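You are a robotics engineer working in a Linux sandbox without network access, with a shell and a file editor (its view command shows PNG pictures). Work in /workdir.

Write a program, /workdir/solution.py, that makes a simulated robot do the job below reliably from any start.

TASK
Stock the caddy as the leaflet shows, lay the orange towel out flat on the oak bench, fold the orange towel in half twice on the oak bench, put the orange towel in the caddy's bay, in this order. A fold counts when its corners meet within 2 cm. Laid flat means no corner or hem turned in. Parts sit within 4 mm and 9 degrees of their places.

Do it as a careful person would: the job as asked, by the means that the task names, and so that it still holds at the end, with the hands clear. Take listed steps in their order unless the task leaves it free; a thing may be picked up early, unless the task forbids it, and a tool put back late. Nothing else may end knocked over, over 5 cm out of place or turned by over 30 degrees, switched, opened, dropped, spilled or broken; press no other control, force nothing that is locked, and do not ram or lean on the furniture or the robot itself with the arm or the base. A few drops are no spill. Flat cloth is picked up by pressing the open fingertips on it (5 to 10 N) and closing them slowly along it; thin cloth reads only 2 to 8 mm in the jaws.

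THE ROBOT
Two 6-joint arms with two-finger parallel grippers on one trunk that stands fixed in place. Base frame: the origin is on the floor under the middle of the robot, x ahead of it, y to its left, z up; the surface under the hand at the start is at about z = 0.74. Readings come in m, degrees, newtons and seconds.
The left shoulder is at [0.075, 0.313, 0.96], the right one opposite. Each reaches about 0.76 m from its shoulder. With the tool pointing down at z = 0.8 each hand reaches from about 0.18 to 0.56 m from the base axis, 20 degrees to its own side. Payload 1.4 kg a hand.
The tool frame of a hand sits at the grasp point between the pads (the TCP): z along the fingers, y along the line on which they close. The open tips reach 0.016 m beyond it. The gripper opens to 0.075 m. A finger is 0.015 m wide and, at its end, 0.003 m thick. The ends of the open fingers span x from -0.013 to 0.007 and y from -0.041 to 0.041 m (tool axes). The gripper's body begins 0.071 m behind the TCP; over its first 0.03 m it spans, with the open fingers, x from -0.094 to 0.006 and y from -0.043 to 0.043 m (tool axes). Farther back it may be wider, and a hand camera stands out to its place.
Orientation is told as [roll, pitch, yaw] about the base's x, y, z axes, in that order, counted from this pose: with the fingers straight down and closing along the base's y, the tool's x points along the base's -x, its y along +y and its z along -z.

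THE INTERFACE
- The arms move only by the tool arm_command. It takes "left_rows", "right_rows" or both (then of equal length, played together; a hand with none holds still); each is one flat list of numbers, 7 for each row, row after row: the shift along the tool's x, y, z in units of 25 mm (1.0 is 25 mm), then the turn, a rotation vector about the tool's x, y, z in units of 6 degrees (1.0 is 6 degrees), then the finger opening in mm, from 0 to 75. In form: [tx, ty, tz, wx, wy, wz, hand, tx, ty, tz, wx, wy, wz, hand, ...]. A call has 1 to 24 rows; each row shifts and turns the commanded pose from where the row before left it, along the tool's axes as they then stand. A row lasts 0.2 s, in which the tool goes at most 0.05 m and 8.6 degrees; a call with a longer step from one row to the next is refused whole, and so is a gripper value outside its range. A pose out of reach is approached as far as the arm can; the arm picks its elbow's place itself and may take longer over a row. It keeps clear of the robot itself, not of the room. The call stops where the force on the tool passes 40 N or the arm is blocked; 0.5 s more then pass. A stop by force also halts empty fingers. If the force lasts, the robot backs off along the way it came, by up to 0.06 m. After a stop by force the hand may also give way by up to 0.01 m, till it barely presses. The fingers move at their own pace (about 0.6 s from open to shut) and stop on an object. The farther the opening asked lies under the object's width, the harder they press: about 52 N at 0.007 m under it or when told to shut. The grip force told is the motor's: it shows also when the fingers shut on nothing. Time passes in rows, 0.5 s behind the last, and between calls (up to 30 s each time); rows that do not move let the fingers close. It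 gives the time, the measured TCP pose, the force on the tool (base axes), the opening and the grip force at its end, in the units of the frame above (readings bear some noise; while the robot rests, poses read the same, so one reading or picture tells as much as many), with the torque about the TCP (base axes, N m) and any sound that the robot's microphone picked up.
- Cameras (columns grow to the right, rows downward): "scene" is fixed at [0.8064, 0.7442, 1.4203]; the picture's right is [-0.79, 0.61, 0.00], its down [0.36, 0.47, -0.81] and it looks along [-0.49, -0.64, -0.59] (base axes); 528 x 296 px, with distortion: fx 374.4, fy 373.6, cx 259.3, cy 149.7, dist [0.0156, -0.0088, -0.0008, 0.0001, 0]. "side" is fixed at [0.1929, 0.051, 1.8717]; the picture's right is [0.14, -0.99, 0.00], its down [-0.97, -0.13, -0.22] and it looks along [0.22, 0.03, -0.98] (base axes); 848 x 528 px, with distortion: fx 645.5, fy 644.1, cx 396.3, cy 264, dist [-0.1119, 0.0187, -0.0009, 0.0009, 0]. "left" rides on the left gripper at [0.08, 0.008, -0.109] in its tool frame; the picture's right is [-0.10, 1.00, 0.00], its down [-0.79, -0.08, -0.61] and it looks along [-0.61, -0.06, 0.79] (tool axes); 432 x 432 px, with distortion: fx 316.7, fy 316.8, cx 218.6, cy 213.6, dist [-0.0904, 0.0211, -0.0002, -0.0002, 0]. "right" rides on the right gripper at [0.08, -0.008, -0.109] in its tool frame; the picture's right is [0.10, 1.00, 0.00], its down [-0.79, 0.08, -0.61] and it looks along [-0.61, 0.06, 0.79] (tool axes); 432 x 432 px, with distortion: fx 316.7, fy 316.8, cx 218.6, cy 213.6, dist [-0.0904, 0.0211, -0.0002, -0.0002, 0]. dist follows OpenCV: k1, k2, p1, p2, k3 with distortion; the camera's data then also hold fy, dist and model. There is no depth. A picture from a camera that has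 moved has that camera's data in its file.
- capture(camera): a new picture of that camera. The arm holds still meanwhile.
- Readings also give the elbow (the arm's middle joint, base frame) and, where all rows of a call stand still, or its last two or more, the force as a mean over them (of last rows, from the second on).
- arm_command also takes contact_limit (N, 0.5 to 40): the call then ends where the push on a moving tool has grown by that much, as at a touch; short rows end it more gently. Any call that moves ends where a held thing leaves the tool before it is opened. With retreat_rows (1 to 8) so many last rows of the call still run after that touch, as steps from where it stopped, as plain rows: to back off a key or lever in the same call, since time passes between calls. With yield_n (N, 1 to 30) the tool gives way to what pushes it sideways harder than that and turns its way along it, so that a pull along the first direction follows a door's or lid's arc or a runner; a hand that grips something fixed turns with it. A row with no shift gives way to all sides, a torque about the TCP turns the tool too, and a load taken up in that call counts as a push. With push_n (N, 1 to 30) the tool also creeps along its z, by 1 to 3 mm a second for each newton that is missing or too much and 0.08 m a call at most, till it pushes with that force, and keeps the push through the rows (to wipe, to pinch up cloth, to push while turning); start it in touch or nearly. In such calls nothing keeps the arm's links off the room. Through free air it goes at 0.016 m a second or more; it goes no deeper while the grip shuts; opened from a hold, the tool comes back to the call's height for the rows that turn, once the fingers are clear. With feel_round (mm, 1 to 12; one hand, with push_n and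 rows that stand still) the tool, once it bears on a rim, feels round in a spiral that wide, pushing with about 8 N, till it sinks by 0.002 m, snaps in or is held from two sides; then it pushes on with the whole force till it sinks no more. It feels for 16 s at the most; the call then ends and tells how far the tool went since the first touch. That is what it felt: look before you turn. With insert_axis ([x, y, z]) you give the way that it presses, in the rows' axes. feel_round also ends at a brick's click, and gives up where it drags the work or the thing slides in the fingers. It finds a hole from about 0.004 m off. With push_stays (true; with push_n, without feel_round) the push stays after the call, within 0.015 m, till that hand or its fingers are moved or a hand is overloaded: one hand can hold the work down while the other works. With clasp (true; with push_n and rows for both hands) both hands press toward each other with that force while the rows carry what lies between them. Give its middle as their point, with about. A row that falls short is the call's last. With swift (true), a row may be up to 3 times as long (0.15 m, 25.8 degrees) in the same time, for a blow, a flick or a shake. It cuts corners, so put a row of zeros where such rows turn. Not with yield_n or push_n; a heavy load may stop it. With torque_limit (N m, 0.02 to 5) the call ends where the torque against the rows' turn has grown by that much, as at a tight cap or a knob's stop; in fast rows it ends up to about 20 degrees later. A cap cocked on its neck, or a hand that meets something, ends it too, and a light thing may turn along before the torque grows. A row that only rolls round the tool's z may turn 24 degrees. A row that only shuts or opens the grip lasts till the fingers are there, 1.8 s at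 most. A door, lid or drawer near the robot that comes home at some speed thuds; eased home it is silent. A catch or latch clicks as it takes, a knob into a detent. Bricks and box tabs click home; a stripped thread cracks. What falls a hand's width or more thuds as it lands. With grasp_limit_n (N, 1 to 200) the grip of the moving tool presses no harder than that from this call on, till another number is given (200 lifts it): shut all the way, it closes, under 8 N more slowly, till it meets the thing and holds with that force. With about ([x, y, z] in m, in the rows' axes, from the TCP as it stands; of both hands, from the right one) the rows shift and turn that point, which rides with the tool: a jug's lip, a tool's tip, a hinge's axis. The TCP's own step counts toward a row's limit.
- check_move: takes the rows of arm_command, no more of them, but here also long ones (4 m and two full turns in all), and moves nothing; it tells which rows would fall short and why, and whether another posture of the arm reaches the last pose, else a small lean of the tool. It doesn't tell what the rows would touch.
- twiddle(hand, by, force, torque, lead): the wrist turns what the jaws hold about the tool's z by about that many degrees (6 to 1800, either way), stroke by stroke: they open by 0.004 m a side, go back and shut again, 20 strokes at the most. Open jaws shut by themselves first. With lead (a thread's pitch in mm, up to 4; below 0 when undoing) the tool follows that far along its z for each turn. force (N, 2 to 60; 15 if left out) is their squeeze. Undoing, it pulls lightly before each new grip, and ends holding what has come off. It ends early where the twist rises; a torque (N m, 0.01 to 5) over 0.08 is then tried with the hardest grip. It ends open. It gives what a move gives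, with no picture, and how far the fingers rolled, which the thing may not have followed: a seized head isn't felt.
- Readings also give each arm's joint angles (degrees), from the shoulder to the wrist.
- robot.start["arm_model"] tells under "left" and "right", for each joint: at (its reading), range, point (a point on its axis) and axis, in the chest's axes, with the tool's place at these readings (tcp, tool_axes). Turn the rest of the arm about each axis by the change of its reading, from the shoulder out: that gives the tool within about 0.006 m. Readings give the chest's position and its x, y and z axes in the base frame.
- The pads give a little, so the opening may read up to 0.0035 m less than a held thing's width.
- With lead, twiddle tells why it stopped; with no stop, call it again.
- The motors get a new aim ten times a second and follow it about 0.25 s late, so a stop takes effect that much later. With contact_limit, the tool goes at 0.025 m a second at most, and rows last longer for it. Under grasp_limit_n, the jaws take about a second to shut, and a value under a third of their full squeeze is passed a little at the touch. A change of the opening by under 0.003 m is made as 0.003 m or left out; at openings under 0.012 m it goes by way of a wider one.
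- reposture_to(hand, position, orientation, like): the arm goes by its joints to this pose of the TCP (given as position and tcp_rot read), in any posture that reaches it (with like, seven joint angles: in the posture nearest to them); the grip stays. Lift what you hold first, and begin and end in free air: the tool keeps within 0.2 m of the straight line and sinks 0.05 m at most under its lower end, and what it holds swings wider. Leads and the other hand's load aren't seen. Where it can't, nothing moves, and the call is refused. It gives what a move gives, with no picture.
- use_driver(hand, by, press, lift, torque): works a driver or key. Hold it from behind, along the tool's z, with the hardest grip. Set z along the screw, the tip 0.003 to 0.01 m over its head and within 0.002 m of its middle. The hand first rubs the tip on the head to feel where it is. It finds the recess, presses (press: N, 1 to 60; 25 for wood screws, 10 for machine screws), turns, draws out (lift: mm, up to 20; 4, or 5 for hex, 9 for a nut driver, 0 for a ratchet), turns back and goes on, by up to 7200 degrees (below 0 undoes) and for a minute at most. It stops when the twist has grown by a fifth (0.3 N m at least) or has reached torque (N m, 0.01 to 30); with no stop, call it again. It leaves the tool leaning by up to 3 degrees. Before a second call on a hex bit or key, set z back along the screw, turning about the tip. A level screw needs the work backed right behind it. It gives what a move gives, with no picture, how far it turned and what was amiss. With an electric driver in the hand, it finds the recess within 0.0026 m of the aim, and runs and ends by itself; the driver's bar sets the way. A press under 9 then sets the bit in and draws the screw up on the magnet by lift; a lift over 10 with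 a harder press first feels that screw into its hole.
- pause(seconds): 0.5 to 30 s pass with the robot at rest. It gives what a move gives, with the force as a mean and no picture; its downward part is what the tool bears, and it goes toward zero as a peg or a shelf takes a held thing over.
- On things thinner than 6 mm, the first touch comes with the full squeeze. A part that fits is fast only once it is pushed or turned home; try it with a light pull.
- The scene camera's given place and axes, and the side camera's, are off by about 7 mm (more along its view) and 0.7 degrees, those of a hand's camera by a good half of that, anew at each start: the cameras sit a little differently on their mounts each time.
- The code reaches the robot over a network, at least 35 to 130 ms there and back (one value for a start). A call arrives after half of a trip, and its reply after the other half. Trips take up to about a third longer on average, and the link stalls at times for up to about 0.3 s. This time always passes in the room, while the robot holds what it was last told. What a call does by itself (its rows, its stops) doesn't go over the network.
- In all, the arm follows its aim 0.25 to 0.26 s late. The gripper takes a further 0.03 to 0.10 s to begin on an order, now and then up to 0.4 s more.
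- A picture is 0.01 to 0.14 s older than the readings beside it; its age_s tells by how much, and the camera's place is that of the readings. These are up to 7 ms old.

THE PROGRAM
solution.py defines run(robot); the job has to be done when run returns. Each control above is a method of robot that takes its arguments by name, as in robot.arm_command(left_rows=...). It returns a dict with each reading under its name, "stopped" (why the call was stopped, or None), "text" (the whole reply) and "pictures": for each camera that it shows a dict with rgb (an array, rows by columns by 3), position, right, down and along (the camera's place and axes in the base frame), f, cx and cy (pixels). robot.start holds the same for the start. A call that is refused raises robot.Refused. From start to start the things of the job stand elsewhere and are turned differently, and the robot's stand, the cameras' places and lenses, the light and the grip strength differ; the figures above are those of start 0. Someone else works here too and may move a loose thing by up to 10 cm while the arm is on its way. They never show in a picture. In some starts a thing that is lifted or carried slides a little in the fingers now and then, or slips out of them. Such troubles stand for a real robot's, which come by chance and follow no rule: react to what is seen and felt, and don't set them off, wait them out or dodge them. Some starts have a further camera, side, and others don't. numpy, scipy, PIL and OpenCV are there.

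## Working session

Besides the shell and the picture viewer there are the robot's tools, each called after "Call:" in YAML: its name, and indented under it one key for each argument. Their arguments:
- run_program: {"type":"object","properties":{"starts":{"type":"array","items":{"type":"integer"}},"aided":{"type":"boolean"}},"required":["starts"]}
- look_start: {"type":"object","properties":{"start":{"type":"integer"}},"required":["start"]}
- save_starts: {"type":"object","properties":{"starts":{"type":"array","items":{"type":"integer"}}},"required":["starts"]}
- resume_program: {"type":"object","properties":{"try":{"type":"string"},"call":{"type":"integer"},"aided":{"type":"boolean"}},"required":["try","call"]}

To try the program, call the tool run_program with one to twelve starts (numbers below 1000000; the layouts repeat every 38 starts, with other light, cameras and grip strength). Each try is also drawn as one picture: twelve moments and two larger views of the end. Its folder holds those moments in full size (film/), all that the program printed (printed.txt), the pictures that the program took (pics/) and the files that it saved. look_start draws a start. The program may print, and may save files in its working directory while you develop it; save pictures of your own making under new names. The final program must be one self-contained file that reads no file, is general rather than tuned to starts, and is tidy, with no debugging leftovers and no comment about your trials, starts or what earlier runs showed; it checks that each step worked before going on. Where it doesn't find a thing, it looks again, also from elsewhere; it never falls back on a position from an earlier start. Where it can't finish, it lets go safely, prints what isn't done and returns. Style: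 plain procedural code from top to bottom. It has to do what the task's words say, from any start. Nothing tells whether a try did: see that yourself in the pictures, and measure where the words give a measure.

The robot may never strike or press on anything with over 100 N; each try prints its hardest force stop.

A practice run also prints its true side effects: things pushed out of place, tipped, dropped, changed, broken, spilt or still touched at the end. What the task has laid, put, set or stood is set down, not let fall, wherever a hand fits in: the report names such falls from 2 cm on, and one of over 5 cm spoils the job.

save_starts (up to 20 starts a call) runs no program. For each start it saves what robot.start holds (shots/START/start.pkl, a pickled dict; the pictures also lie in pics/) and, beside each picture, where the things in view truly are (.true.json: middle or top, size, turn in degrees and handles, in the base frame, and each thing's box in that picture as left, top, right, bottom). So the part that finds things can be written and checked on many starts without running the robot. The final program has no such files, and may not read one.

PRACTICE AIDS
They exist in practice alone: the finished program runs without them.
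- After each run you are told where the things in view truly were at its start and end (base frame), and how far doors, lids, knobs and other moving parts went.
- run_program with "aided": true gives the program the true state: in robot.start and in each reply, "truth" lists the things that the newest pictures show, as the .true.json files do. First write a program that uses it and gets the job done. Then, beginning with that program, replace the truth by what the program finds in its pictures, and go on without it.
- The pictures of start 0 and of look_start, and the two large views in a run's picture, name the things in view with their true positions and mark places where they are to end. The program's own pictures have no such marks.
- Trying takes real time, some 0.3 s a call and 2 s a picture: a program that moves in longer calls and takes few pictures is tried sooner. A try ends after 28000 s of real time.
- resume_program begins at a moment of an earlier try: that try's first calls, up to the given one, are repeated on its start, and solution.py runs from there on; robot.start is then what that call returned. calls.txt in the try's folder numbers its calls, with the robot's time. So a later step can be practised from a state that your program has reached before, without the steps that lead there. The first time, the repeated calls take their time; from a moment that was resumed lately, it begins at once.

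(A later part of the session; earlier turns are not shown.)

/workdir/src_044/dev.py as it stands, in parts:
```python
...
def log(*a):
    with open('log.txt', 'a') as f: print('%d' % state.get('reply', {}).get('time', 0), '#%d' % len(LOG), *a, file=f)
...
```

```bash
cd /workdir && grep -n "VAR" src_035/dev.py src_038/dev.py src_035/job.py src_038/job.py | cut -c1-260; python t85.py 034 035 038 041 | cut -c1-200; for f in runs/03[58]_start*/log.txt; do grep -H "VAR\|near" $f | head -2 | cut -c1-200; done | head -30; sed -n 770,782p src_038/towel.py | cut -c1-220
```

```text
src_035/dev.py:49:SNAPS = []; CLOTHS = []; CAP = 1750; VAR = dict(near=0.078, lean=32, bench=None)
src_035/dev.py:53:        VAR.update(near=(0.078, 0.04)[v % 2], lean=(32, 0)[v // 2], bench=None)
src_035/dev.py:60:            log('TEST bench', VAR['near'], VAR['lean']); VAR['bench'] = np.array([*box_of(cloth).mean(0)[:2], BENCH_Z]); stow(cloth); VAR['bench'] = None
src_035/dev.py:65:    log('TEST real', VAR['near'], VAR['lean'])
src_038/dev.py:49:SNAPS = []; CLOTHS = []; CAP = 1750; VAR = dict(near=0.078, lean=0, bench=None, side='crease')
src_038/dev.py:73:    VAR.update(side='spine' if v == 'D' else 'crease'); PINCHES[4]['scoop'] = 0 if v == 'B' else 32
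src_038/dev.py:97:                log('TEST bench', v); VAR['bench'] = np.array([*box_of(cloth).mean(0)[:2], BENCH_Z]); park('left')
src_038/dev.py:99:                VAR['bench'] = None
034 78 X yaw   5 w2 6.5 47> 47 dx [ 3 -3 -2  2] dy [ 3 -1 -2  1] y0 [-24  17   9  -3] z [ 3  3  9 22] [7.0]
034 78 X yaw  12 w2 6.5 47> 50 dx [ 2 -4  0  2] dy [ 1 -1  0  1] y0 [-21  16   7  -2] z [ 3  3  8 21] [8.3]
034 78   yaw  17 w2 6.5 50> 74 dx [-16  61 -14 -30] dy [ -5  18 -10  -3] y0 [-20  15   7  -1] z [ 9  9  9 24] [12.5, 12.3, 12.3, 12.3]
034 79 X yaw   0 w2 8.2 18> 18 dx [ 4  0 -2 -2] dy [ 0 -1  1  1] y0 [  4   3 -13   5] z [ 3  9 13 27] [7.8]
034 79 X yaw  -4 w2 8.2 18> 17 dx [-2  0  1  0] dy [-1  0  2  0] y0 [  4   2 -12   6] z [ 3  8 14 24] [8.5]
034 79   yaw  -1 w2 8.2 17>141 dx [ 97 -26 -33 -38] dy [ 30 -22  -8   0] y0 [  3   2 -10   6] z [ 8  9 11 22] [15.0, 14.6, 10.5, 10.9]
034 83 X yaw   1 w2 6.6 29> 29 dx [0 0 0 0] dy [0 0 0 0] y0 [ 10   8 -17  -2] z [ 3  8 14 25] []
034 83 X yaw   1 w2 6.6 29> 29 dx [0 0 0 0] dy [0 0 0 0] y0 [ 10   8 -17  -2] z [ 3  8 14 25] []
034 83 X yaw   1 w2 6.6 29> 29 dx [0 0 0 0] dy [0 0 0 0] y0 [ 10   8 -17  -2] z [ 3  8 14 25] []
034 83 X yaw   1 w2 6.6 29> 29 dx [0 0 0 0] dy [0 0 0 0] y0 [ 10   8 -17  -2] z [ 3  8 14 25] []
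034 84 X yaw  -1 w2 6.2 16> 14 dx [ 2  4  0 -6] dy [-2 -4  2  4] y0 [ 8 -2 -8  2] z [ 3  7 11 20] [13.3]
034 84   yaw   0 w2 6.2 14> 20 dx [ 4  3 -5 -2] dy [-2 -6  7  0] y0 [ 6 -5 -6  5] z [ 9 16 19 27] [14.4, 14.3, 14.3, 14.3]
034 89 X yaw   5 w2 7.7 15> 13 dx [-2  4 -2  0] dy [-2  0  2  1] y0 [ 4  0 -9  4] z [ 3  7 11 24] [8.5]
034 89 X yaw  14 w2 7.7 13> 17 dx [-4  1  2  1] dy [-1  0 -1  1] y0 [ 2  0 -7  5] z [ 3  7 11 23] [8.8]
034 89   yaw  25 w2 7.7 17> 48 dx [ 38 -13  -8 -18] dy [-1  2  1 -2] y0 [ 1  0 -8  6] z [ 9  9 12 21] [8.2, 8.2, 8.0, 8.0]
034 90 X yaw   0 w2 6.0 11> 15 dx [  6   4  -1 -10] dy [ 1 -4  3 -1] y0 [-1  1 -3  2] z [ 3  7 16 24] [8.0]
034 90 X yaw   5 w2 6.0 15> 17 dx [-1  2  0  0] dy [ 1  0 -1 -1] y0 [ 0 -2  0  2] z [ 3  7 15 24] [9.0]
034 90   yaw   8 w2 6.0 17> 34 dx [ 5  5 -3 -8] dy [-2 -9  4  7] y0 [ 2 -2  0  1] z [ 9  9 18 27] [9.6, 9.6, 9.6, 9.6]
034 96 X yaw  -4 w2 8.8 16> 17 dx [-4  3  2  0] dy [ 0 -6  2  3] y0 [  4   2 -10   6] z [ 5  9 15 23] [8.0]
034 96 X yaw   2 w2 8.8 17> 18 dx [ 3  2 -3 -2] dy [ 0  2 -1  0] y0 [ 4 -4 -8  9] z [ 5  9 16 21] [12.0]
034 96   yaw   3 w2 8.8 18> 20 dx [-2  1  0  1] dy [ 0 -1  0  2] y0 [  4  -2 -10   8] z [10 14 21 31] [12.4, 12.0, 12.0, 12.0]
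034 98 X yaw  -6 w2 7.0 26> 23 dx [ 1  1  1 -4] dy [ 3  0  0 -3] y0 [ -2   3 -14  12] z [ 3  9 18 28] [8.3]
034 98 X yaw  -5 w2 7.0 23> 20 dx [ 1  0  2 -4] dy [ 4  1  0 -4] y0 [  1   3 -14   9] z [ 3  9 18 25] [8.0]
034 98   yaw  -5 w2 7.0 20> 94 dx [ 42   9 -28 -23] dy [ 43 -18  -8 -17] y0 [  5   4 -14   5] z [ 8  9 22 36] [8.8, 8.6, 8.3, 8.3]
035 129   yaw   4 w2 7.0 25> 27 dx [ 4  0  3 -8] dy [ 2 -2  0 -2] y0 [-14  -1   4  11] z [ 3  3  9 19] [17.1, 17.1, 17.1, 17.1]
035 129   yaw  10 w2 7.0 32> 31 dx [ 0 -3  3  1] dy [ 2 -2  0  0] y0 [ -2 -14   4  12] z [ 3  3  9 22] [11.2, 11.2, 11.2, 10.9]
035 129   yaw   8 w2 7.0 31> 30 dx [ 6  0 -3 -4] dy [-3  3  1 -1] y0 [  0 -15   4  11] z [ 9  9 15 29] [16.8, 16.8, 16.4, 16.4]
035 130   yaw  -1 w2 7.8 20> 18 dx [ 4  3 -1 -7] dy [-1 -3  3  1] y0 [  1   2 -11   9] z [ 3  9 16 22] [24.6, 13.2, 12.0, 12.0, 12.0, 11.7]
035 130   yaw   0 w2 7.8 18> 18 dx [ 0  3 -1 -1] dy [ 1 -1  0 -1] y0 [ 0 -1 -8 10] z [ 3  8 17 25] [16.8, 17.7, 13.2, 12.9, 12.9, 12.9]
035 130   yaw  -2 w2 7.8 18> 24 dx [ 3  0 -4  0] dy [-3 -5  2  7] y0 [ 1 -2 -8  9] z [ 9 14 22 31] [24.0, 14.7, 12.9, 12.9, 12.9, 12.9]
035 132   yaw  -9 w2 9.9 20> 21 dx [ 9  2 -4 -6] dy [ 2 -2  2 -1] y0 [  5   0 -11   5] z [ 3  6 12 15] [30.8, 8.7, 8.5, 8.5, 8.5]
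035 132   yaw   4 w2 9.9 21> 27 dx [-6 -2  6  2] dy [ 6  2 -2 -6] y0 [  8  -2 -10   4] z [ 3  3 13 17] [22.3, 12.2, 9.4, 9.2, 9.2, 8.7]
035 132   yaw  30 w2 9.9 27> 23 dx [ 5  1 -2 -5] dy [-9 -3  8  5] y0 [ 13   0 -12  -1] z [20 37 46 35] [12.9, 11.7, 11.3, 11.0, 10.8]
035 133   yaw   0 w2 6.3 29> 36 dx [-3  5  4 -5] dy [ 6 -7  1 -1] y0 [  9   2 -17   6] z [ 4  3  4 27] [10.9, 10.1, 10.1, 10.1, 10.1]
035 133   yaw  10 w2 6.3 36> 58 dx [  4 -10   8  -2] dy [-3 10 -4 -3] y0 [ -5  15 -16   5] z [ 3  4  3 23] [15.0, 12.3, 10.1, 10.1, 10.1]
035 133   yaw  15 w2 6.3 58> 53 dx [-12 -10  34 -12] dy [-1 -1  7 -5] y0 [-20  -8  25   2] z [ 9  9  9 22] [16.8, 15.4, 15.0, 14.7, 14.7]
035 137   yaw  -5 w2 7.3 19> 18 dx [ 4  0  2 -5] dy [-4  4  0  0] y0 [  2 -11   2   8] z [ 3  8 16 26] [17.9, 14.3, 13.8, 13.4, 13.4, 13.4]
035 137   yaw  12 w2 7.3 18> 34 dx [-12   6   4   2] dy [15 -2 -7 -5] y0 [-2 -8  2  7] z [ 3  3  3 21] [28.7, 12.2, 11.1, 10.7, 10.7, 10.5]
035 137   yaw  12 w2 7.3 34> 60 dx [-18   2   2  14] dy [13 -2 -4 -8] y0 [ 13  -5 -10   2] z [ 9  9  9 24] [12.2, 10.9, 10.0, 9.7, 9.5]
035 138   yaw   5 w2 7.6 26> 92 dx [ 38 -13 -14 -12] dy [ 48 -14 -16 -17] y0 [  1   3 -14  10] z [ 2  3  6 16] [30.2, 8.5, 8.5, 8.5, 8.5]
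035 138   yaw   0 w2 7.6 92> 80 dx [-3  0  2  0] dy [-8 -1  3  6] y0 [ 49 -11 -30  -7] z [ 8  9 13 35] [25.9, 12.8, 12.6, 12.1, 12.1]
035 151   yaw   5 w2 6.1 32> 26 dx [ 2  0 -2  0] dy [-1  3  2 -5] y0 [-2 -6 -6 16] z [ 3  9 14 21] [15.8, 14.2, 13.9, 13.9, 13.8]
035 151   yaw  10 w2 6.1 26> 82 dx [ 40 -12 -14 -14] dy [ 50 -19 -17 -13] y0 [-3 -3 -4 11] z [ 2  3 10 15] [25.0, 11.7, 11.1, 11.0, 11.0, 10.9]
035 151   yaw   4 w2 6.1 82> 29 dx [-48  14  16  18] dy [-42  13  13  15] y0 [ 46 -22 -22  -2] z [ 9  9 16 26] [12.4, 11.6, 11.3, 11.2, 11.3]
038 152   yaw  95 w2 5.0 31> 42 dx [ 8 -3  4 -9] dy [ 5  1 -9  2] y0 [  6 -10  -8  12] z [ 3  3  9 14] [12.7, 11.8, 11.5, 11.5, 11.5]
038 152   yaw  98 w2 5.0 42> 42 dx [-1  2 -2  0] dy [-3 -4 -1  8] y0 [ 12  -9 -16  14] z [ 3  3  8 14] [13.6, 12.1, 11.8, 11.8, 12.1]
038 172   yaw  77 w2 8.2 22> 22 dx [ 5  2 -8  1] dy [ 2 -4 -1  2] y0 [-1 -1 -9 10] z [ 9 15 22 26] [14.4, 12.9, 12.5, 12.5, 12.5]
038 174   yaw  86 w2 7.0 29> 54 dx [ 21   3  -4 -21] dy [ -6 -12   0  18] y0 [ 12   4 -14  -1] z [3 3 3 1] [11.6, 10.8, 10.6, 10.6, 10.4]
038 176   yaw  96 w2 4.6 13> 12 dx [ 5  7 -5 -8] dy [-5 -1  2  4] y0 [ 7 -3 -6  1] z [ 3  7 11 29] [16.0, 15.6, 15.2, 15.2, 15.2]
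038 176   yaw  84 w2 4.6 12> 16 dx [ 0  2  2 -4] dy [ 0  2 -4  2] y0 [ 2 -4 -4  5] z [ 3  8 12 29] [15.6, 15.2, 15.2, 15.2, 15.2]
runs/035_start125/log.txt:1725 #171 move l 9 t [0.2539 0.2128 0.7713] [ 8.  -9.9  1.7] 39.4 stopped in row 7 (left hand): the arm was blocked (arm near the robot's body); the commanded pose is now the
runs/035_start125/log.txt:1725 #171 move r 9 t [ 0.2378 -0.0138  0.7665] [ 7.2  8.1 -1.7] 38.2 stopped in row 7 (left hand): the arm was blocked (arm near the robot's body); the commanded pose is now 
runs/035_start131/log.txt:1092 #120 move l 32  [0.4033 0.1615 0.9693] [148.3  72.9 -10. ] 75.0 stopped in row 18 (left hand): the arm was blocked (arm near the other arm); the commanded pose is now th
runs/035_start138/log.txt:1007 #124 move l 9 t [0.2445 0.1663 0.7739] [ 5.3 -1.2  1.1] 52.9 stopped in row 8 (right hand): the arm was blocked (arm near the robot's body); the commanded pose is now th
runs/035_start138/log.txt:1007 #124 move r 9 t [ 0.2485 -0.0691  0.7719] [3.3 5.5 1.4] 52.9 stopped in row 8 (right hand): the arm was blocked (arm near the robot's body); the commanded pose is now th
runs/038_start155/log.txt:1678 #186 move l 9 t [0.2155 0.1569 0.7719] [11.5 -9.8  2.5] 38.8 stopped in row 6 (left hand): the arm was blocked (arm near the robot's body); the commanded pose is now the
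runs/038_start155/log.txt:1678 #186 move r 9 t [ 0.2464 -0.1029  0.771 ] [14.2 17.  -0.4] 38.9 stopped in row 6 (left hand): the arm was blocked (arm near the robot's body); the commanded pose is now 
    """The right hand's holds across the four hems of the folded towel, and the way that these face."""
    box = box_of(cloth)
    hems = sorted(box[np.argsort({'hems': box[:, 1], 'crease': -box[:, 0], 'spine': -box[:, 1]}[VAR['side']])[:2]], key=lambda corner: corner[0] + corner[1])
    outward = unit(sum(hems) / 2 - box.mean(0))
    points = hems[0] + np.outer((VAR['near'], 0.078), unit(hems[1] - hems[0]))
    return edge_options("right", cloth, points, outward, (0,), PINCHES[4]), outward


def shove(cloth):
    """Sets the open fingers on the folded towel and slides it to the left, away from the supplies."""
    start, shift = np.array([*cloth["middle"][:2], BENCH_Z + PINCHES[4]["step"]]), 0.09 * heading(90)
    options = [(hand, np.array([*start, yaw, tilt, 0])) for yaw in (0, -20, 20, -40, 40) for tilt in sorted(LOW_TILTS, key=abs) for hand in ("right", "left")]
    hand, hold = best_of(options, lambda option: (ease(option[0], shifted(option[1], part * shift), 0.07) for part in (0, 1)))[1]
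```

```bash
cd /workdir && grep -H "TEST" runs/03[58]_start*/log.txt | cut -c6-100; sed -n 50,68p src_035/dev.py | cut -c1-200; for s in 129 130 132 137; do grep " stow \|TOWEL seen\|TOWEL end\|TEST" runs/035_start$s/log.txt | tail -12 | cut -c1-190; done
```

```text
035_start129/log.txt:1335 #158 TEST bench 0.04 0
035_start129/log.txt:1393 #166 TEST shove
035_start129/log.txt:1438 #170 TEST bench 0.078 32
035_start129/log.txt:1494 #178 TEST real 0.04 32
035_start130/log.txt:1119 #137 TEST bench 0.078 32
035_start130/log.txt:1179 #145 TEST bench 0.04 32
035_start130/log.txt:1239 #153 TEST real 0.078 0
035_start132/log.txt:1059 #132 TEST bench 0.078 0
035_start132/log.txt:1115 #140 TEST shove
035_start132/log.txt:1160 #144 TEST bench 0.04 0
035_start132/log.txt:1224 #152 TEST real 0.078 32
035_start133/log.txt:1378 #156 TEST bench 0.04 0
035_start133/log.txt:1437 #164 TEST bench 0.078 32
035_start133/log.txt:1497 #172 TEST real 0.04 32
035_start137/log.txt:1249 #144 TEST bench 0.04 0
035_start137/log.txt:1313 #152 TEST bench 0.078 32
035_start137/log.txt:1378 #160 TEST real 0.04 32
035_start138/log.txt:1100 #137 TEST shove
035_start138/log.txt:1143 #141 TEST bench 0.04 32
035_start138/log.txt:1211 #149 TEST real 0.078 0
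035_start151/log.txt:898 #125 TEST bench 0.04 32
035_start151/log.txt:955 #133 TEST bench 0.078 0
035_start151/log.txt:1015 #141 TEST real 0.04 0
038_start152/log.txt:1373 #163 TEST shove
038_start152/log.txt:1417 #167 TEST bench A
038_start152/log.txt:1493 #177 TEST bench B
038_start152/log.txt:1560 #184 TEST bench C
038_start172/log.txt:1701 #177 TEST real A
038_start174/log.txt:1190 #149 TEST bench C
038_start174/log.txt:1265 #160 TEST bench A
038_start176/log.txt:1409 #160 TEST bench A
038_start176/log.txt:1481 #170 TEST bench B
038_start176/log.txt:1541 #177 TEST bench C
def experiment(cloth):
    for k, test in enumerate(('bench', 'shove', 'bench', None)):
        v = (layout() + (k + 1) // 2) % 4
        VAR.update(near=(0.078, 0.04)[v % 2], lean=(32, 0)[v // 2], bench=None)
        if test is None or state['reply']['time'] > CAP - 250:
            break
        tight = hem_options(cloth)[0][0][0] < 2
        if tight or (test == 'shove' and layout() % 3 == 0 and cloth['middle'][1] < 0):
            log('TEST shove'); shove(cloth)
        elif test == 'bench':
            log('TEST bench', VAR['near'], VAR['lean']); VAR['bench'] = np.array([*box_of(cloth).mean(0)[:2], BENCH_Z]); stow(cloth); VAR['bench'] = None
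        else:
            continue
        cloth = see_layers(4); is_packet(cloth)
        if cloth['area'] > 0.33 * SIDE ** 2: break
    log('TEST real', VAR['near'], VAR['lean'])
    return cloth
job = run
def run(robot):
1494 #178 TOWEL seen [[274, -19, 762], [277, -30, 743], [297, -26, 749], [291, -45, 743]] 0.27 0.783 
1494 #178 TEST real 0.04 32
1496 #179 stow 0.04 11.7 [ 0.31  -0.005  0.746  8.844 12.    10.065] [-0.28 -0.96  0.  ] [  0.317  -0.305   0.77  -16.047  12.     22.4  ] [12.0, 12.0, 12.0, 12.0, 12.0, 12.0]
1544 #186 TOWEL end [[259, -336, 769], [266, -353, 749], [279, -351, 755], [269, -365, 749]] 0.27 0.794 
1566 #190 TOWEL seen [[259, -336, 769], [266, -353, 749], [279, -351, 755], [269, -365, 749]] 0.27 0.794 
1584 #194 TOWEL seen [[259, -336, 769], [266, -353, 749], [279, -351, 755], [269, -365, 749]] 0.27 0.794 
1612 #198 TOWEL seen [[259, -336, 769], [266, -353, 749], [279, -351, 755], [269, -365, 749]] 0.27 0.794 
1639 #202 TOWEL seen [[259, -336, 769], [266, -353, 749], [279, -351, 755], [269, -365, 749]] 0.27 0.794 
1667 #206 TOWEL seen [[259, -336, 769], [266, -353, 749], [279, -351, 755], [269, -365, 749]] 0.27 0.794 
1695 #210 TOWEL seen [[259, -336, 769], [266, -353, 749], [279, -351, 755], [269, -365, 749]] 0.27 0.794 
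1722 #214 TOWEL seen [[259, -336, 769], [266, -353, 749], [279, -351, 755], [269, -365, 749]] 0.27 0.794 
1750 #218 TOWEL seen [[259, -336, 769], [266, -353, 749], [279, -351, 755], [269, -365, 749]] 0.27 0.794 
972 #116 TOWEL seen [[269, 200, 743], [232, -114, 743], [539, -144, 744], [578, 168, 746]] 1.0 0.748 
1059 #128 TOWEL seen [[268, 199, 745], [238, -116, 743], [240, -113, 749], [269, 189, 754]] 0.52 0.757 
1118 #137 TOWEL seen [[236, -86, 765], [226, -94, 743], [228, -93, 749], [236, -106, 764]] 0.27 0.771 
1119 #137 TEST bench 0.078 32
1119 #137 stow 0.078 11.8 [ 0.303 -0.075  0.746 -1.631  6.    10.065] [-0.03 -1.    0.  ] [ 0.304 -0.044  0.764 -1.631  6.    32.   ] [6.0, 6.0, 6.0, 6.0, 6.0, 6.0]
1179 #145 TOWEL seen [[220, -100, 762], [221, -110, 743], [222, -111, 749], [226, -118, 756]] 0.25 0.781 
1179 #145 TEST bench 0.04 32
1179 #145 stow 0.04 11.0 [ 0.292 -0.077  0.746  0.74   6.    10.065] [ 0.01 -1.    0.  ] [ 0.292 -0.054  0.764  0.74   6.    32.   ] [6.0, 6.0, 6.0, 6.0, 6.0, 6.0]
1239 #153 TOWEL seen [[203, -104, 765], [205, -112, 743], [209, -115, 748], [209, -121, 757]] 0.26 0.78 
1239 #153 TEST real 0.078 0
1242 #154 stow 0.078 11.5 [ 0.278 -0.088  0.746 -2.558  0.    10.065] [-0.25 -0.97  0.  ] [  0.396  -0.41    0.77  -14.454   0.     -0.   ] [0.0, 0.0, 0.0, 0.0, 0.0, 0.0]
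1294 #161 TOWEL end [[299, -448, 771], [300, -467, 749], [300, -472, 754], [296, -470, 762]] 0.27 0.772 
1421 #181 TOWEL seen [[460, -535, 760], [465, -544, 777], [463, -544, 786], [446, -531, 775]] 0.27 0.792 
1434 #183 TOWEL seen [[460, -535, 760], [465, -544, 777], [463, -544, 786], [446, -531, 775]] 0.27 0.792 
1447 #185 TOWEL seen [[460, -535, 760], [465, -544, 777], [463, -544, 786], [446, -531, 775]] 0.27 0.792 
1461 #187 TOWEL seen [[460, -535, 760], [465, -544, 777], [463, -544, 786], [446, -531, 775]] 0.27 0.792 
1475 #189 TOWEL seen [[460, -535, 760], [465, -544, 777], [463, -544, 786], [446, -531, 775]] 0.27 0.792 
1489 #191 TOWEL seen [[460, -535, 760], [465, -544, 777], [463, -544, 786], [446, -531, 775]] 0.27 0.792 
1503 #193 TOWEL seen [[460, -535, 760], [465, -544, 777], [463, -544, 786], [446, -531, 775]] 0.27 0.792 
1518 #195 TOWEL seen [[460, -535, 760], [465, -544, 777], [463, -544, 786], [446, -531, 775]] 0.27 0.792 
1531 #197 TOWEL seen [[460, -535, 760], [465, -544, 777], [463, -544, 786], [446, -531, 775]] 0.27 0.792 
1544 #199 TOWEL seen [[460, -535, 760], [465, -544, 777], [463, -544, 786], [446, -531, 775]] 0.27 0.792 
1559 #201 TOWEL seen [[460, -535, 760], [465, -544, 777], [463, -544, 786], [446, -531, 775]] 0.27 0.792 
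1572 #203 TOWEL seen [[460, -535, 760], [465, -544, 777], [463, -544, 786], [446, -531, 775]] 0.27 0.792 
1562 #188 TOWEL seen [[329, -433, 764], [376, -406, 749], [331, -427, 749], [321, -432, 749]] 0.29 0.786 
1575 #190 TOWEL seen [[329, -433, 764], [376, -406, 749], [331, -427, 749], [321, -432, 749]] 0.29 0.786 
1587 #192 TOWEL seen [[329, -433, 764], [376, -406, 749], [331, -427, 749], [321, -432, 749]] 0.29 0.786 
1600 #194 TOWEL seen [[329, -433, 764], [376, -406, 749], [331, -427, 749], [321, -432, 749]] 0.29 0.786 
1614 #196 TOWEL seen [[329, -433, 764], [376, -406, 749], [331, -427, 749], [321, -432, 749]] 0.29 0.786 
1626 #198 TOWEL seen [[329, -433, 764], [376, -406, 749], [331, -427, 749], [321, -432, 749]] 0.29 0.786 
1639 #200 TOWEL seen [[329, -433, 764], [376, -406, 749], [331, -427, 749], [321, -432, 749]] 0.29 0.786 
1652 #202 TOWEL seen [[329, -433, 764], [376, -406, 749], [331, -427, 749], [321, -432, 749]] 0.29 0.786 
1666 #204 TOWEL seen [[329, -433, 764], [376, -406, 749], [331, -427, 749], [321, -432, 749]] 0.29 0.786 
1679 #206 TOWEL seen [[329, -433, 764], [376, -406, 749], [331, -427, 749], [321, -432, 749]] 0.29 0.786 
1692 #208 TOWEL seen [[329, -433, 764], [376, -406, 749], [331, -427, 749], [321, -432, 749]] 0.29 0.786 
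1704 #210 TOWEL seen [[329, -433, 764], [376, -406, 749], [331, -427, 749], [321, -432, 749]] 0.29 0.786 
```

```bash
cd /workdir && cat > t90.py <<'EOF'
import sys,re,glob,json,numpy as np
np.set_printoptions(suppress=True,linewidth=200)
for run in sys.argv[1:]:
  for f in sorted(glob.glob('runs/%s_start*/log.txt'%run)):
    st=None; box=None
    for l in open(f):
        w=l.split()
        if len(w)<3: continue
        if w[2]=='TEST': test=w[3:]
        if w[2]=='stow' and l.count('[')>=3:
            v=re.findall(r'\[(.*?)\]',l); hold,way,end=(np.array(x.split(),float) for x in v[:3]); st=1; b0=box
        if w[2]=='PINCH': st=None
        if w[2]=='shape':
            box=np.array(json.loads(re.search(r'\[\[.*?\]\]',l).group(0)))
            if st:
                side=np.array([-way[1],way[0]]); R=np.array([way[:2],side])
                e=np.roll(box,-1,0)-box; ang=(np.degrees(np.arctan2(e[:,1],e[:,0])-np.arctan2(way[1],way[0]))+45)%90-45
                t=np.radians(end[3]-hold[3]); T=np.array([[np.cos(t),-np.sin(t)],[np.sin(t),np.cos(t)]])
                rel=(b0-hold[:2])@T.T@R.T*1000; now=(box-end[:2])@R.T*1000
                print(f[5:17],test if run=='035' else '','before',rel.mean(0).round(),'after',now.mean(0).round(),'shift',(now.mean(0)-rel.mean(0)).round(),'turn',ang.round(),'ext',np.ptp(now,axis=0).round()); st=None
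EOF
python t90.py 035 034 044 043 042; grep -n "BAY_HALF\b.*=\|CADDY_TOP.*=\|CADDY_FLOOR.*=" src/*.py | head; sed -n '/^RAMP/p' src_035/towel.py
```

```text
035_start129 ['bench', '0.04', '0'] before [-55.  37.] after [-34.  29.] shift [21. -8.] turn [5. 7. 1. 3.] ext [170. 170.]
035_start129 ['bench', '0.078', '32'] before [-56.   4.] after [-16.   8.] shift [41.  3.] turn [-1.  0. -6. -4.] ext [169. 164.]
035_start129 ['real', '0.04', '32'] before [-50.  43.] after [-23.  30.] shift [ 27. -12.] turn [11.  9.  8.  4.] ext [186. 175.]
035_start130 ['bench', '0.078', '32'] before [-51.   2.] after [ -9. -16.] shift [ 42. -18.] turn [ 4.  2. -1.  3.] ext [160. 159.]
035_start130 ['bench', '0.04', '32'] before [-43.  -3.] after [-13. -10.] shift [29. -7.] turn [ 0. -2. -7. -4.] ext [163. 164.]
035_start130 ['real', '0.078', '0'] before [-47.   2.] after [ 6. -6.] shift [53. -8.] turn [ 0. -1. -4. -3.] ext [164. 161.]
035_start132 ['bench', '0.078', '0'] before [-52.  10.] after [-23.   3.] shift [29. -6.] turn [15. 16. 12. 12.] ext [192. 193.]
035_start132 ['bench', '0.04', '0'] before [-55.  43.] after [-21.  24.] shift [ 34. -19.] turn [26. 30. 33. 21.] ext [218. 205.]
035_start132 ['real', '0.078', '32'] before [-52.   7.] after [ 15. -16.] shift [ 66. -23.] turn [8. 8. 1. 5.] ext [185. 180.]
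035_start133 ['bench', '0.04', '0'] before [-57.  39.] after [-38.  27.] shift [ 20. -12.] turn [12. 11.  6. 10.] ext [188. 184.]
035_start133 ['bench', '0.078', '32'] before [-56.  -0.] after [-23.  -6.] shift [32. -5.] turn [  1.  11. -10.   0.] ext [178. 174.]
035_start133 ['real', '0.04', '32'] before [-55.  46.] after [-29.  52.] shift [26.  5.] turn [17. -2.  2.  4.] ext [199. 166.]
035_start137 ['bench', '0.04', '0'] before [-51.  40.] after [-23.  20.] shift [ 28. -20.] turn [17. 21. 16. 16.] ext [193. 198.]
035_start137 ['bench', '0.078', '32'] before [-52.   2.] after [-21. -12.] shift [ 31. -14.] turn [ -4.   4. -15.  -4.] ext [184. 171.]
035_start137 ['real', '0.04', '32'] before [-48.   8.] after [-3. 27.] shift [45. 19.] turn [ 9. 10.  3. -1.] ext [176. 186.]
035_start138 ['bench', '0.04', '32'] before [-54.   1.] after [-18.  -6.] shift [36. -7.] turn [ -2.  -5. -11.  -5.] ext [178. 168.]
035_start138 ['real', '0.078', '0'] before [-56.  -2.] after [-11.  -4.] shift [45. -3.] turn [-1.  0.  2. -9.] ext [180. 160.]
035_start151 ['bench', '0.04', '32'] before [-50.  38.] after [-23.  31.] shift [27. -7.] turn [-0.  5.  3.  5.] ext [162. 178.]
035_start151 ['bench', '0.078', '0'] before [-50.   6.] after [-34.   6.] shift [16.  1.] turn [ -8.  -4. -10.  -7.] ext [185. 176.]
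035_start151 ['real', '0.04', '0'] before [-52.  44.] after [-6. 37.] shift [46. -7.] turn [-0. -0. -4. -3.] ext [172. 178.]
034_start78/  before [-47.   1.] after [-7.  5.] shift [40.  4.] turn [ 6.  5. -1.  0.] ext [181. 167.]
034_start79/  before [-56.   0.] after [-6.  7.] shift [50.  6.] turn [-9. -6. -5.  8.] ext [190. 172.]
034_start84/  before [-42.   1.] after [-1. -5.] shift [41. -6.] turn [ 3. -1. -2. -2.] ext [165. 161.]
034_start89/  before [-61.  -0.] after [-12.   7.] shift [48.  7.] turn [24.  4. 13. 15.] ext [199. 173.]
034_start90/  before [-52.  -0.] after [-19.  -9.] shift [34. -9.] turn [-2. -1. -0. -3.] ext [164. 164.]
034_start96/  before [-50.   0.] after [ 6. -7.] shift [56. -7.] turn [12.  7.  4.  6.] ext [177. 169.]
034_start98/  before [-51.  -0.] after [-9.  4.] shift [41.  4.] turn [-4. -5. -4. -9.] ext [186. 167.]
044_start304  before [-51.   3.] after [-11.   9.] shift [40.  7.] turn [-4.  5.  0.  5.] ext [168. 157.]
044_start304  before [-50.  -2.] after [-16.   1.] shift [34.  3.] turn [2. 6. 6. 3.] ext [169. 165.]
044_start304  before [-48.   0.] after [-11.   8.] shift [37.  8.] turn [-2.  1.  3. -5.] ext [165. 164.]
044_start304  before [-49.   2.] after [-15.   6.] shift [34.  4.] turn [ 2.  6.  6. -0.] ext [169. 167.]
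044_start304  before [-55.   0.] after [-17.  13.] shift [39. 13.] turn [4. 7. 6. 2.] ext [171. 172.]
044_start304  before [-55.   2.] after [-19.   6.] shift [37.  4.] turn [ 1.  4.  2. -1.] ext [164. 161.]
044_start304  before [-52.   1.] after [-7.  4.] shift [45.  3.] turn [ 1.  5.  4. -2.] ext [170. 163.]
044_start311  before [-49.   1.] after [-22.   8.] shift [27.  7.] turn [ -2.  -7. -11.  -8.] ext [172. 176.]
044_start311  before [-47.   0.] after [-19.  -4.] shift [28. -4.] turn [ 2. -1. -7. -5.] ext [162. 163.]
044_start311  before [-43.  -0.] after [-13.   1.] shift [30.  1.] turn [-0. -1. -9. -5.] ext [171. 167.]
044_start311  before [-51.   1.] after [-24.  -1.] shift [26. -2.] turn [ 2. -1. -0.  0.] ext [154. 161.]
044_start311  before [-40.   2.] after [-10.   2.] shift [30.  0.] turn [ 2. -1. -3. -4.] ext [160. 165.]
044_start311  before [-45.   1.] after [-12.  -1.] shift [33. -2.] turn [ 3. -3. -2. -3.] ext [158. 164.]
044_start311  before [-44.   0.] after [-16.  -4.] shift [28. -4.] turn [7. 7. 5. 2.] ext [171. 170.]
044_start311  before [-48.   1.] after [-24.   6.] shift [24.  4.] turn [2. 1. 3. 1.] ext [158. 162.]
044_start354  before [-52.   1.] after [-6. -2.] shift [47. -3.] turn [ 7.  8. -1.  1.] ext [168. 166.]
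044_start354  before [-53.  -0.] after [-23.   1.] shift [29.  1.] turn [ 6.  6. -2.  2.] ext [166. 165.]
044_start354  before [-49.  -0.] after [-16.   3.] shift [34.  3.] turn [ 2.  2. -7. -3.] ext [171. 160.]
044_start354  before [-52.  -0.] after [-10.  -1.] shift [42. -1.] turn [ 3.  4. -6. -2.] ext [172. 160.]
044_start354  before [-50.  -1.] after [-3.  0.] shift [47.  1.] turn [ 2.  2. -7. -2.] ext [173. 159.]
044_start354  before [-51.  -1.] after [-23.  -6.] shift [28. -6.] turn [ 5.  8. -5.  1.] ext [171. 166.]
044_start354  before [-46.  -0.] after [-0. -5.] shift [46. -5.] turn [  0.   2. -11.  -6.] ext [175. 165.]
044_start354  before [-54.  -0.] after [-20.   0.] shift [33.  0.] turn [ 3. 12. -7. -1.] ext [173. 172.]
044_start354  before [-49.  -1.] after [-21.   1.] shift [28.  1.] turn [  1.  10. -10.  -3.] ext [177. 172.]
044_start354  before [-51.  -1.] after [-16.   0.] shift [35.  1.] turn [ 3. 12. -5. -2.] ext [172. 170.]
044_start355  before [-51.  -2.] after [-20.  -3.] shift [31. -2.] turn [ -5.  -1. -18. -12.] ext [185. 169.]
044_start360  before [-53.  -0.] after [-17.   3.] shift [37.  3.] turn [-6.  1. -2. -8.] ext [168. 162.]
044_start360  before [-52.  -2.] after [-14.   3.] shift [38.  6.] turn [4. 7. 6. 2.] ext [167. 166.]
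044_start360  before [-48.  -2.] after [-22.  -6.] shift [26. -4.] turn [ 3.  5.  3. -0.] ext [166. 159.]
044_start360  before [-54.  -3.] after [-12.   1.] shift [41.  3.] turn [-1. -0. -2. -6.] ext [174. 154.]
044_start360  before [-59.  -2.] after [-12.   4.] shift [47.  7.] turn [-3. -2. -2. -8.] ext [175. 159.]
044_start360  before [-51.  -2.] after [-22.   1.] shift [29.  3.] turn [ -8.  -3.  -7. -12.] ext [182. 169.]
044_start360  before [-54.  -2.] after [-9.  6.] shift [44.  8.] turn [ -4.  -1.  -3. -10.] ext [179. 157.]
044_start360  before [-52.  -4.] after [-9.  4.] shift [43.  8.] turn [-5. -1. -3. -8.] ext [172. 160.]
043_start266  before [-54.  -0.] after [-18. -27.] shift [ 36. -27.] turn [0. 6. 1. 0.] ext [167. 155.]
043_start269  before [-51.  -2.] after [-9. 13.] shift [42. 15.] turn [-2. -3. -3.  0.] ext [163. 164.]
043_start273  before [-50.  -1.] after [-8.  2.] shift [42.  3.] turn [ 3. -0. -3.  1.] ext [164. 156.]
043_start292  before [-50.   1.] after [-12.  -8.] shift [38. -8.] turn [ 6.  4.  1. -0.] ext [173. 164.]
042_start230  before [-50.   2.] after [-14.  -7.] shift [35. -9.] turn [ 1.  2. -1.  0.] ext [156. 162.]
042_start232  before [-46.  -3.] after [ -2. -22.] shift [ 44. -19.] turn [ -4. -10.  -4. -14.] ext [194. 165.]
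042_start237  before [-48.   0.] after [-11. -23.] shift [ 38. -23.] turn [-1. -4. -4. -4.] ext [169. 164.]
042_start239  before [-52.  -1.] after [  14. -381.] shift [  66. -380.] turn [-11. -16.  -9. -11.] ext [193. 181.]
042_start239  before [-45.  -0.] after [ -9. -33.] shift [ 36. -33.] turn [-8. -3. -4. 11.] ext [186. 195.]
042_start242  before [-47.  -0.] after [ -95. -171.] shift [ -48. -171.] turn [-12. -20.   3. -24.] ext [213. 207.]
042_start249  before [-47.   0.] after [ -4. -17.] shift [ 44. -17.] turn [ 3. -1. -3. -3.] ext [166. 164.]
042_start249  before [-51.   3.] after [-10. -13.] shift [ 41. -16.] turn [-3. -5. -9. -4.] ext [173. 168.]
042_start256  before [-56.  -2.] after [ -4. -12.] shift [52. -9.] turn [ 4. -8.  0.  3.] ext [181. 161.]
042_start256  before [-51.  -1.] after [2. 5.] shift [53.  6.] turn [5. 3. 5. 9.] ext [177. 173.]
src/move.py:252:            in_bay = np.min(BAY_HALF - np.abs(((points - thing["at"]) @ thing["axes"])[:, :2] - BAY_MIDDLE[:2]), axis=1)
src/see2.py:9:CADDY_TOP, CADDY_FLOOR, TRAY_FLOOR = 0.768, 0.746, 0.744
src/see2.py:10:CADDY_HALF, BAY_MIDDLE, BAY_HALF = np.array([0.12, 0.164]), np.array([0.0, -0.058, 0.0]), np.array([0.117, 0.1025])
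src/survey.py:57:    return {"name": name, "at": np.array([*seen["at"][:2], CADDY_TOP if name == "caddy" else level_at(seen["at"])]),
src/towel.py:927:    tops = [CADDY_FLOOR + HEIGHTS[name] for name in SUPPLIES if np.linalg.norm(line - hole_of(name)[:2], axis=1).min() < 0.125]
RAMP = ((0.0, 0.19), (-0.08, 0.17), (-0.085, 0.135), (-0.04, 0.085), (0.005, 0.04), (0.02, 0.024))
```

```bash
cd /workdir && grep -n -A3 "^PINCHES" src_035/towel.py | cut -c1-200; sed -n '/^def closed_to/,/^def has_cloth/p' src_035/towel.py | cut -c1-200; sed -n '/^def rub/,/^def clos/p' src_035/towel.py | cut -c1-200; sed -n '/^def stow(/,/^def see_stowed/p' src_035/towel.py | cut -c1-200; for s in 129 130 132 137 151; do grep "TEST\| closed right\|TOWEL 3" runs/035_start$s/log.txt | awk '/TEST/{p=1} p' | cut -c1-150 | head -16; done
```

```text
609:PINCHES = {1: {"opening": 0.048, "push": 7, "beyond": 0.005, "step": 0.0035, "scoop": 0, "least": THINNEST},
610-           2: {"opening": 0.054, "push": 12, "beyond": 0.006, "step": 0.0075, "scoop": 32, "least": 0.0035},
611-           4: {"opening": 0.074, "push": 12, "beyond": 0.008, "step": 0.013, "scoop": 32, "least": 0.007}}
612-
def closed_to(width, hold, opening, inward, scoop):
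    """The hold once the fingers have closed to this width, the inner one standing still. The hand leans on, up to the scoop's angle, to keep the outer one down."""
    first = math.radians(abs(hold[5]))
    lean = min(math.asin(min(1.0, opening * math.sin(first) / max(width, 0.001))), max(first, math.radians(scoop)))
    shift = (opening * math.cos(first) - width * math.cos(lean)) / 2 * closing_way(hold, inward)
    return np.append(shifted(hold, shift)[:5], math.copysign(math.degrees(lean), hold[5]))


def scoop_for(hand, hold, opening, inward, most):
    """The most that the hand can lean over while its fingers close."""
    return next((scoop for scoop in range(most, 15, -8) if ease(hand, closed_to(0.014, hold, opening, inward, scoop), 0.025) > 0), 0)


def close_on(holds, opening, force, inward, most):
    """Closes the fingers slowly along the cloth; those on the inward side, if there is one, stay where they are."""
    for _ in range(3):
        ways, count = {}, int(max(width_now(hand) for hand in holds) / 0.004) + 1
        for hand, hold in holds.items():
            scoop = scoop_for(hand, hold, opening, inward, most)
            way = np.array([closed_to(width, hold, opening, inward, scoop) for width in np.linspace(width_now(hand), 0, count + 1)])
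            ways[hand] = hold_now(hand) + way[1:] - way[0]
        if not (rub(ways, force, 0.0) or set_grip(holds, 0.0)):
            break
        for hand in holds:
            state["grip"][hand] = 1000 * width_now(hand)
            press(hand, TIP, force)
    for hand in holds: log('closed', hand, np.round((hold_now(hand) - holds[hand]) * [1000, 1000, 1000, 1, 1, 1], 1), state['reply'][hand + '_contact_force'], width_now(hand), 'scoop', scoop, extra())


def has_cloth(hands, least):
def rub(ways, force, opening=None):
    """Leads each hand through its holds while the fingertips bear down with this force."""
    paths = {hand: [read_joints(hand, *hold_pose(hold)) for hold in holds] for hand, holds in ways.items()}
    return command({hand: [q + give_of(hand, TIP, force, q) for q in path] for hand, path in paths.items()}, True, opening)


def closing_way(hold, way):
def stow(cloth):
    """The right hand carries the twice folded towel into the caddy's bay. False if it doesn't catch all the layers."""
    (hold, *lifted), ramp, outward, way = plan_stowing(cloth)
    least = PINCHES[4]["least"] / 2
    if not pinch_hem({"right": hold}, -outward, PINCHES[4]):
        return False
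    snap('3pinched', ('scene',))  #dev
    done = carry([{"right": step} for step in lifted], least)
    snap('3up', ('scene',)); look('right')  #dev
    done = done and carry(over_supplies(lifted[-1], ramp[0]) + [{"right": ramp[0]}], least, 0.02)
    if done and carry([{"right": step} for step in ramp[1:]], least, 0.01):
        snap('3down', ('scene',)); look('right')  #dev
        release({"right": way}, PINCHES[4]["opening"])
        note_towel(bay_middle(), way, (SIDE / 4, SIDE / 4))
    else:
        put_down(["right"])
    return True


def see_stowed():
1335 #158 TEST bench 0.04 0
1355 #159 closed right [-4.   7.6 -2.8  0.1 -1.   4.7] [1.6, 1.3, 14.5] 0.0178 scoop 32 stops so far: 2, the hardest at 40 N
1357 #160 TOWEL 3pinched [[276, -63, 799], [298, -109, 782], [305, -82, 786], [297, -94, 781]] 0.23 0.812 
1360 #160 TOWEL 3up [[272, -13, 935], [294, -66, 922], [303, -40, 926], [295, -52, 922]] 0.12 0.948 
1369 #161 TOWEL 3down [[275, -30, 791], [294, -80, 769], [303, -54, 776], [295, -66, 774]] 0.23 0.803 
1393 #166 TEST shove
1438 #170 TEST bench 0.078 32
1455 #171 closed right [-11.    1.6  -2.9   0.7  -2.5   1.8] [0.2, 1.2, 12.1] 0.0143 scoop 32 stops so far: 2, the hardest at 40 N
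1457 #172 TOWEL 3pinched [[266, -20, 796], [289, -57, 763], [295, -27, 792], [304, -44, 795]] 0.21 0.822 
1460 #172 TOWEL 3up [[261, 46, 936], [301, -13, 924], [295, 21, 933], [304, 3, 935]] 0.11 0.963 
1469 #173 TOWEL 3down [[274, -8, 775], [290, -24, 743], [304, -11, 763], [314, -22, 756]] 0.23 0.806 
1494 #178 TEST real 0.04 32
1514 #180 closed right [-4.3  7.1  0.1 -0.8 -1.2  1.8] [0.5, 0.8, 9.8] 0.0182 scoop 32 stops so far: 2, the hardest at 40 N
1515 #181 TOWEL 3pinched [[283, 22, 815], [299, -16, 784], [312, 2, 793], [308, -12, 785]] 0.2 0.829 
1518 #181 TOWEL 3up [[265, 56, 944], [277, 19, 910], [291, 36, 918], [286, 23, 911]] 0.11 0.95 
1530 #182 TOWEL 3down [[273, -295, 809], [277, -317, 760], [298, -311, 779], [283, -318, 766]] 0.22 0.809 
1119 #137 TEST bench 0.078 32
1140 #138 closed right [ 7.7  9.7 -1.6 -0.7  1.4 13.8] [0.4, -5.7, 19.8] 0.0132 scoop 32 stops so far: 2, the hardest at 40 N
1142 #139 TOWEL 3pinched [[252, -40, 804], [266, -104, 751], [253, -91, 784], [255, -55, 816]] 0.21 0.816 
1146 #139 TOWEL 3up [[251, 25, 938], [263, -70, 931], [243, -48, 944], [255, 14, 960]] 0.11 0.96 
1154 #140 TOWEL 3down [[228, -65, 802], [245, -99, 743], [233, -95, 776], [233, -89, 801]] 0.21 0.804 
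1179 #145 TEST bench 0.04 32
1200 #146 closed right [ 0.4  2.2 -2.7 -1.  -0.1 15.6] [0.2, 0.0, 12.7] 0.0141 scoop 32 stops so far: 3, the hardest at 40 N
1202 #147 TOWEL 3pinched [[218, -102, 795], [239, -129, 748], [240, -128, 763], [240, -129, 781]] 0.21 0.816 
1205 #147 TOWEL 3up [[209, -24, 949], [245, -85, 926], [235, -74, 940], [231, -66, 950]] 0.1 0.972 
1214 #148 TOWEL 3down [[210, -93, 790], [224, -106, 743], [230, -108, 750], [232, -113, 761]] 0.22 0.81 
1239 #153 TEST real 0.078 0
1264 #155 closed right [ 2.   8.7 -2.7 -0.3 -0.4 13.4] [-1.0, -5.4, 18.8] 0.0147 scoop 32 stops so far: 4, the hardest at 40 N
1266 #156 TOWEL 3pinched [[206, -86, 809], [233, -120, 749], [228, -115, 777], [229, -122, 783]] 0.21 0.816 
1269 #156 TOWEL 3up [[207, -6, 961], [230, -81, 910], [223, -69, 933], [223, -75, 940]] 0.09 0.967 
1281 #157 TOWEL 3down [[318, -391, 828], [340, -457, 776], [333, -440, 806], [333, -446, 815]] 0.19 0.835 
1059 #132 TEST bench 0.078 0
1078 #133 closed right [ 3.8 12.   2.2  0.3 -0.7  9.9] [-1.2, -1.9, 8.2] 0.0094 scoop 32 stops so far: 1, the hardest at 40 N
1080 #134 TOWEL 3pinched [[287, -79, 794], [284, -54, 796], [284, -67, 809], [277, -33, 845]] 0.2 0.845 
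1083 #134 TOWEL 3up [[277, -44, 931], [276, -18, 934], [276, -30, 947], [268, 4, 977]] 0.11 0.977 
1091 #135 TOWEL 3down [[265, -60, 766], [274, -38, 783], [275, -51, 798], [269, -10, 830]] 0.2 0.83 
1115 #140 TEST shove
1160 #144 TEST bench 0.04 0
1186 #145 closed right [ 1.1 14.  -1.1 -0.9 -1.7 15.9] [1.3, -4.4, 18.5] 0.0122 scoop 32 stops so far: 2, the hardest at 40 N
1188 #146 TOWEL 3pinched [[265, 14, 761], [271, 14, 769], [265, 2, 780], [257, 14, 808]] 0.21 0.808 
1192 #146 TOWEL 3up [[254, 39, 907], [260, 42, 914], [254, 32, 928], [247, 51, 953]] 0.13 0.953 
1200 #147 TOWEL 3down [[257, 27, 765], [264, 29, 772], [256, 20, 785], [250, 36, 812]] 0.2 0.812 
1224 #152 TEST real 0.078 32
1254 #154 closed right [-12.5  31.5   3.1  -0.3  -0.1  21.7] [1.3, -5.7, 15.8] 0.0129 scoop 32 stops so far: 2, the hardest at 40 N
1256 #155 TOWEL 3pinched [[267, 1, 781], [275, 2, 792], [273, 1, 809], [244, 24, 820]] 0.19 0.82 
1259 #155 TOWEL 3up [[251, 3, 929], [255, 8, 942], [249, 11, 957], [220, 37, 956]] 0.1 0.957 
1276 #156 TOWEL 3down [[468, -496, 793], [474, -496, 809], [473, -496, 829], [448, -472, 833]] 0.2 0.833 
1249 #144 TEST bench 0.04 0
1274 #145 closed right [14.1 19.7 -2.  -0.   1.9 19.8] [-0.5, -4.8, 15.8] 0.0143 scoop 32 stops so far: 2, the hardest at 40 N
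1276 #146 TOWEL 3pinched [[298, -4, 804], [285, -37, 760], [289, -38, 777], [296, -38, 781]] 0.21 0.804 
1280 #146 TOWEL 3up [[279, 22, 948], [272, -12, 914], [278, -10, 930], [285, -8, 934]] 0.12 0.95 
1288 #147 TOWEL 3down [[273, -5, 804], [271, -32, 768], [276, -30, 785], [282, -28, 789]] 0.21 0.808 
1313 #152 TEST bench 0.078 32
1338 #153 closed right [ 1.2 17.2  0.2 -0.1  0.5 12.9] [-0.3, -4.4, 19.4] 0.0122 scoop 32 stops so far: 3, the hardest at 40 N
1340 #154 TOWEL 3pinched [[274, -57, 805], [285, -85, 754], [284, -79, 768], [296, -79, 767]] 0.21 0.814 
1343 #154 TOWEL 3up [[244, 11, 946], [257, -40, 916], [263, -43, 921], [276, -45, 921]] 0.09 0.959 
1352 #155 TOWEL 3down [[257, -59, 794], [257, -63, 744], [271, -75, 754], [281, -73, 750]] 0.23 0.807 
1378 #160 TEST real 0.04 32
1407 #162 closed right [ 4.4  9.7 -0.3 -0.7  0.1 13.4] [-1.4, -8.3, 21.4] 0.0122 scoop 32 stops so far: 4, the hardest at 40 N
1409 #163 TOWEL 3pinched [[257, -37, 814], [259, -72, 750], [271, -70, 775], [279, -66, 768]] 0.21 0.814 
1412 #163 TOWEL 3up [[239, 13, 961], [237, -37, 911], [241, -25, 921], [259, -30, 924]] 0.09 0.963 
1433 #164 TOWEL 3down [[408, -448, 840], [385, -415, 769], [368, -438, 783], [367, -443, 787]] 0.23 0.84 
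898 #125 TEST bench 0.04 32
918 #126 closed right [ 1.1 23.2 -0.  -0.9 -0.4 18.9] [-1.4, -5.9, 17.5] 0.0158 scoop 32 
920 #127 TOWEL 3pinched [[343, -59, 797], [356, -83, 759], [360, -78, 772], [364, -76, 781]] 0.22 0.812 
923 #127 TOWEL 3up [[328, -30, 945], [341, -61, 911], [345, -55, 923], [350, -50, 932]] 0.11 0.959 
932 #128 TOWEL 3down [[326, -82, 793], [341, -88, 750], [343, -87, 766], [348, -87, 776]] 0.23 0.804 
955 #133 TEST bench 0.078 0
978 #134 closed right [ 0.4  8.3  0.2 -1.9 -0.  13. ] [-1.5, -5.2, 19.7] 0.0117 scoop 32 stops so far: 1, the hardest at 40 N
980 #135 TOWEL 3pinched [[331, -111, 789], [355, -133, 743], [366, -131, 749], [367, -131, 763]] 0.21 0.813 
983 #135 TOWEL 3up [[311, -13, 932], [402, -79, 868], [351, -82, 903], [352, -82, 917]] 0.11 0.964 
992 #136 TOWEL 3down [[316, -71, 792], [385, -43, 741], [355, -99, 754], [357, -100, 768]] 0.22 0.817 
1015 #141 TEST real 0.04 0
1042 #143 closed right [-2.6 28.1  2.9 -1.5 -1.7 21.1] [-0.9, -5.6, 18.5] 0.0124 scoop 32 stops so far: 1, the hardest at 40 N
1044 #144 TOWEL 3pinched [[318, -43, 802], [389, -35, 742], [342, -62, 765], [349, -65, 771]] 0.22 0.813 
1048 #144 TOWEL 3up [[313, -17, 946], [381, -37, 879], [336, -46, 914], [343, -47, 920]] 0.11 0.956 
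1064 #145 TOWEL 3down [[478, -518, 818], [547, -528, 749], [505, -542, 786], [511, -543, 793]] 0.21 0.828 
```

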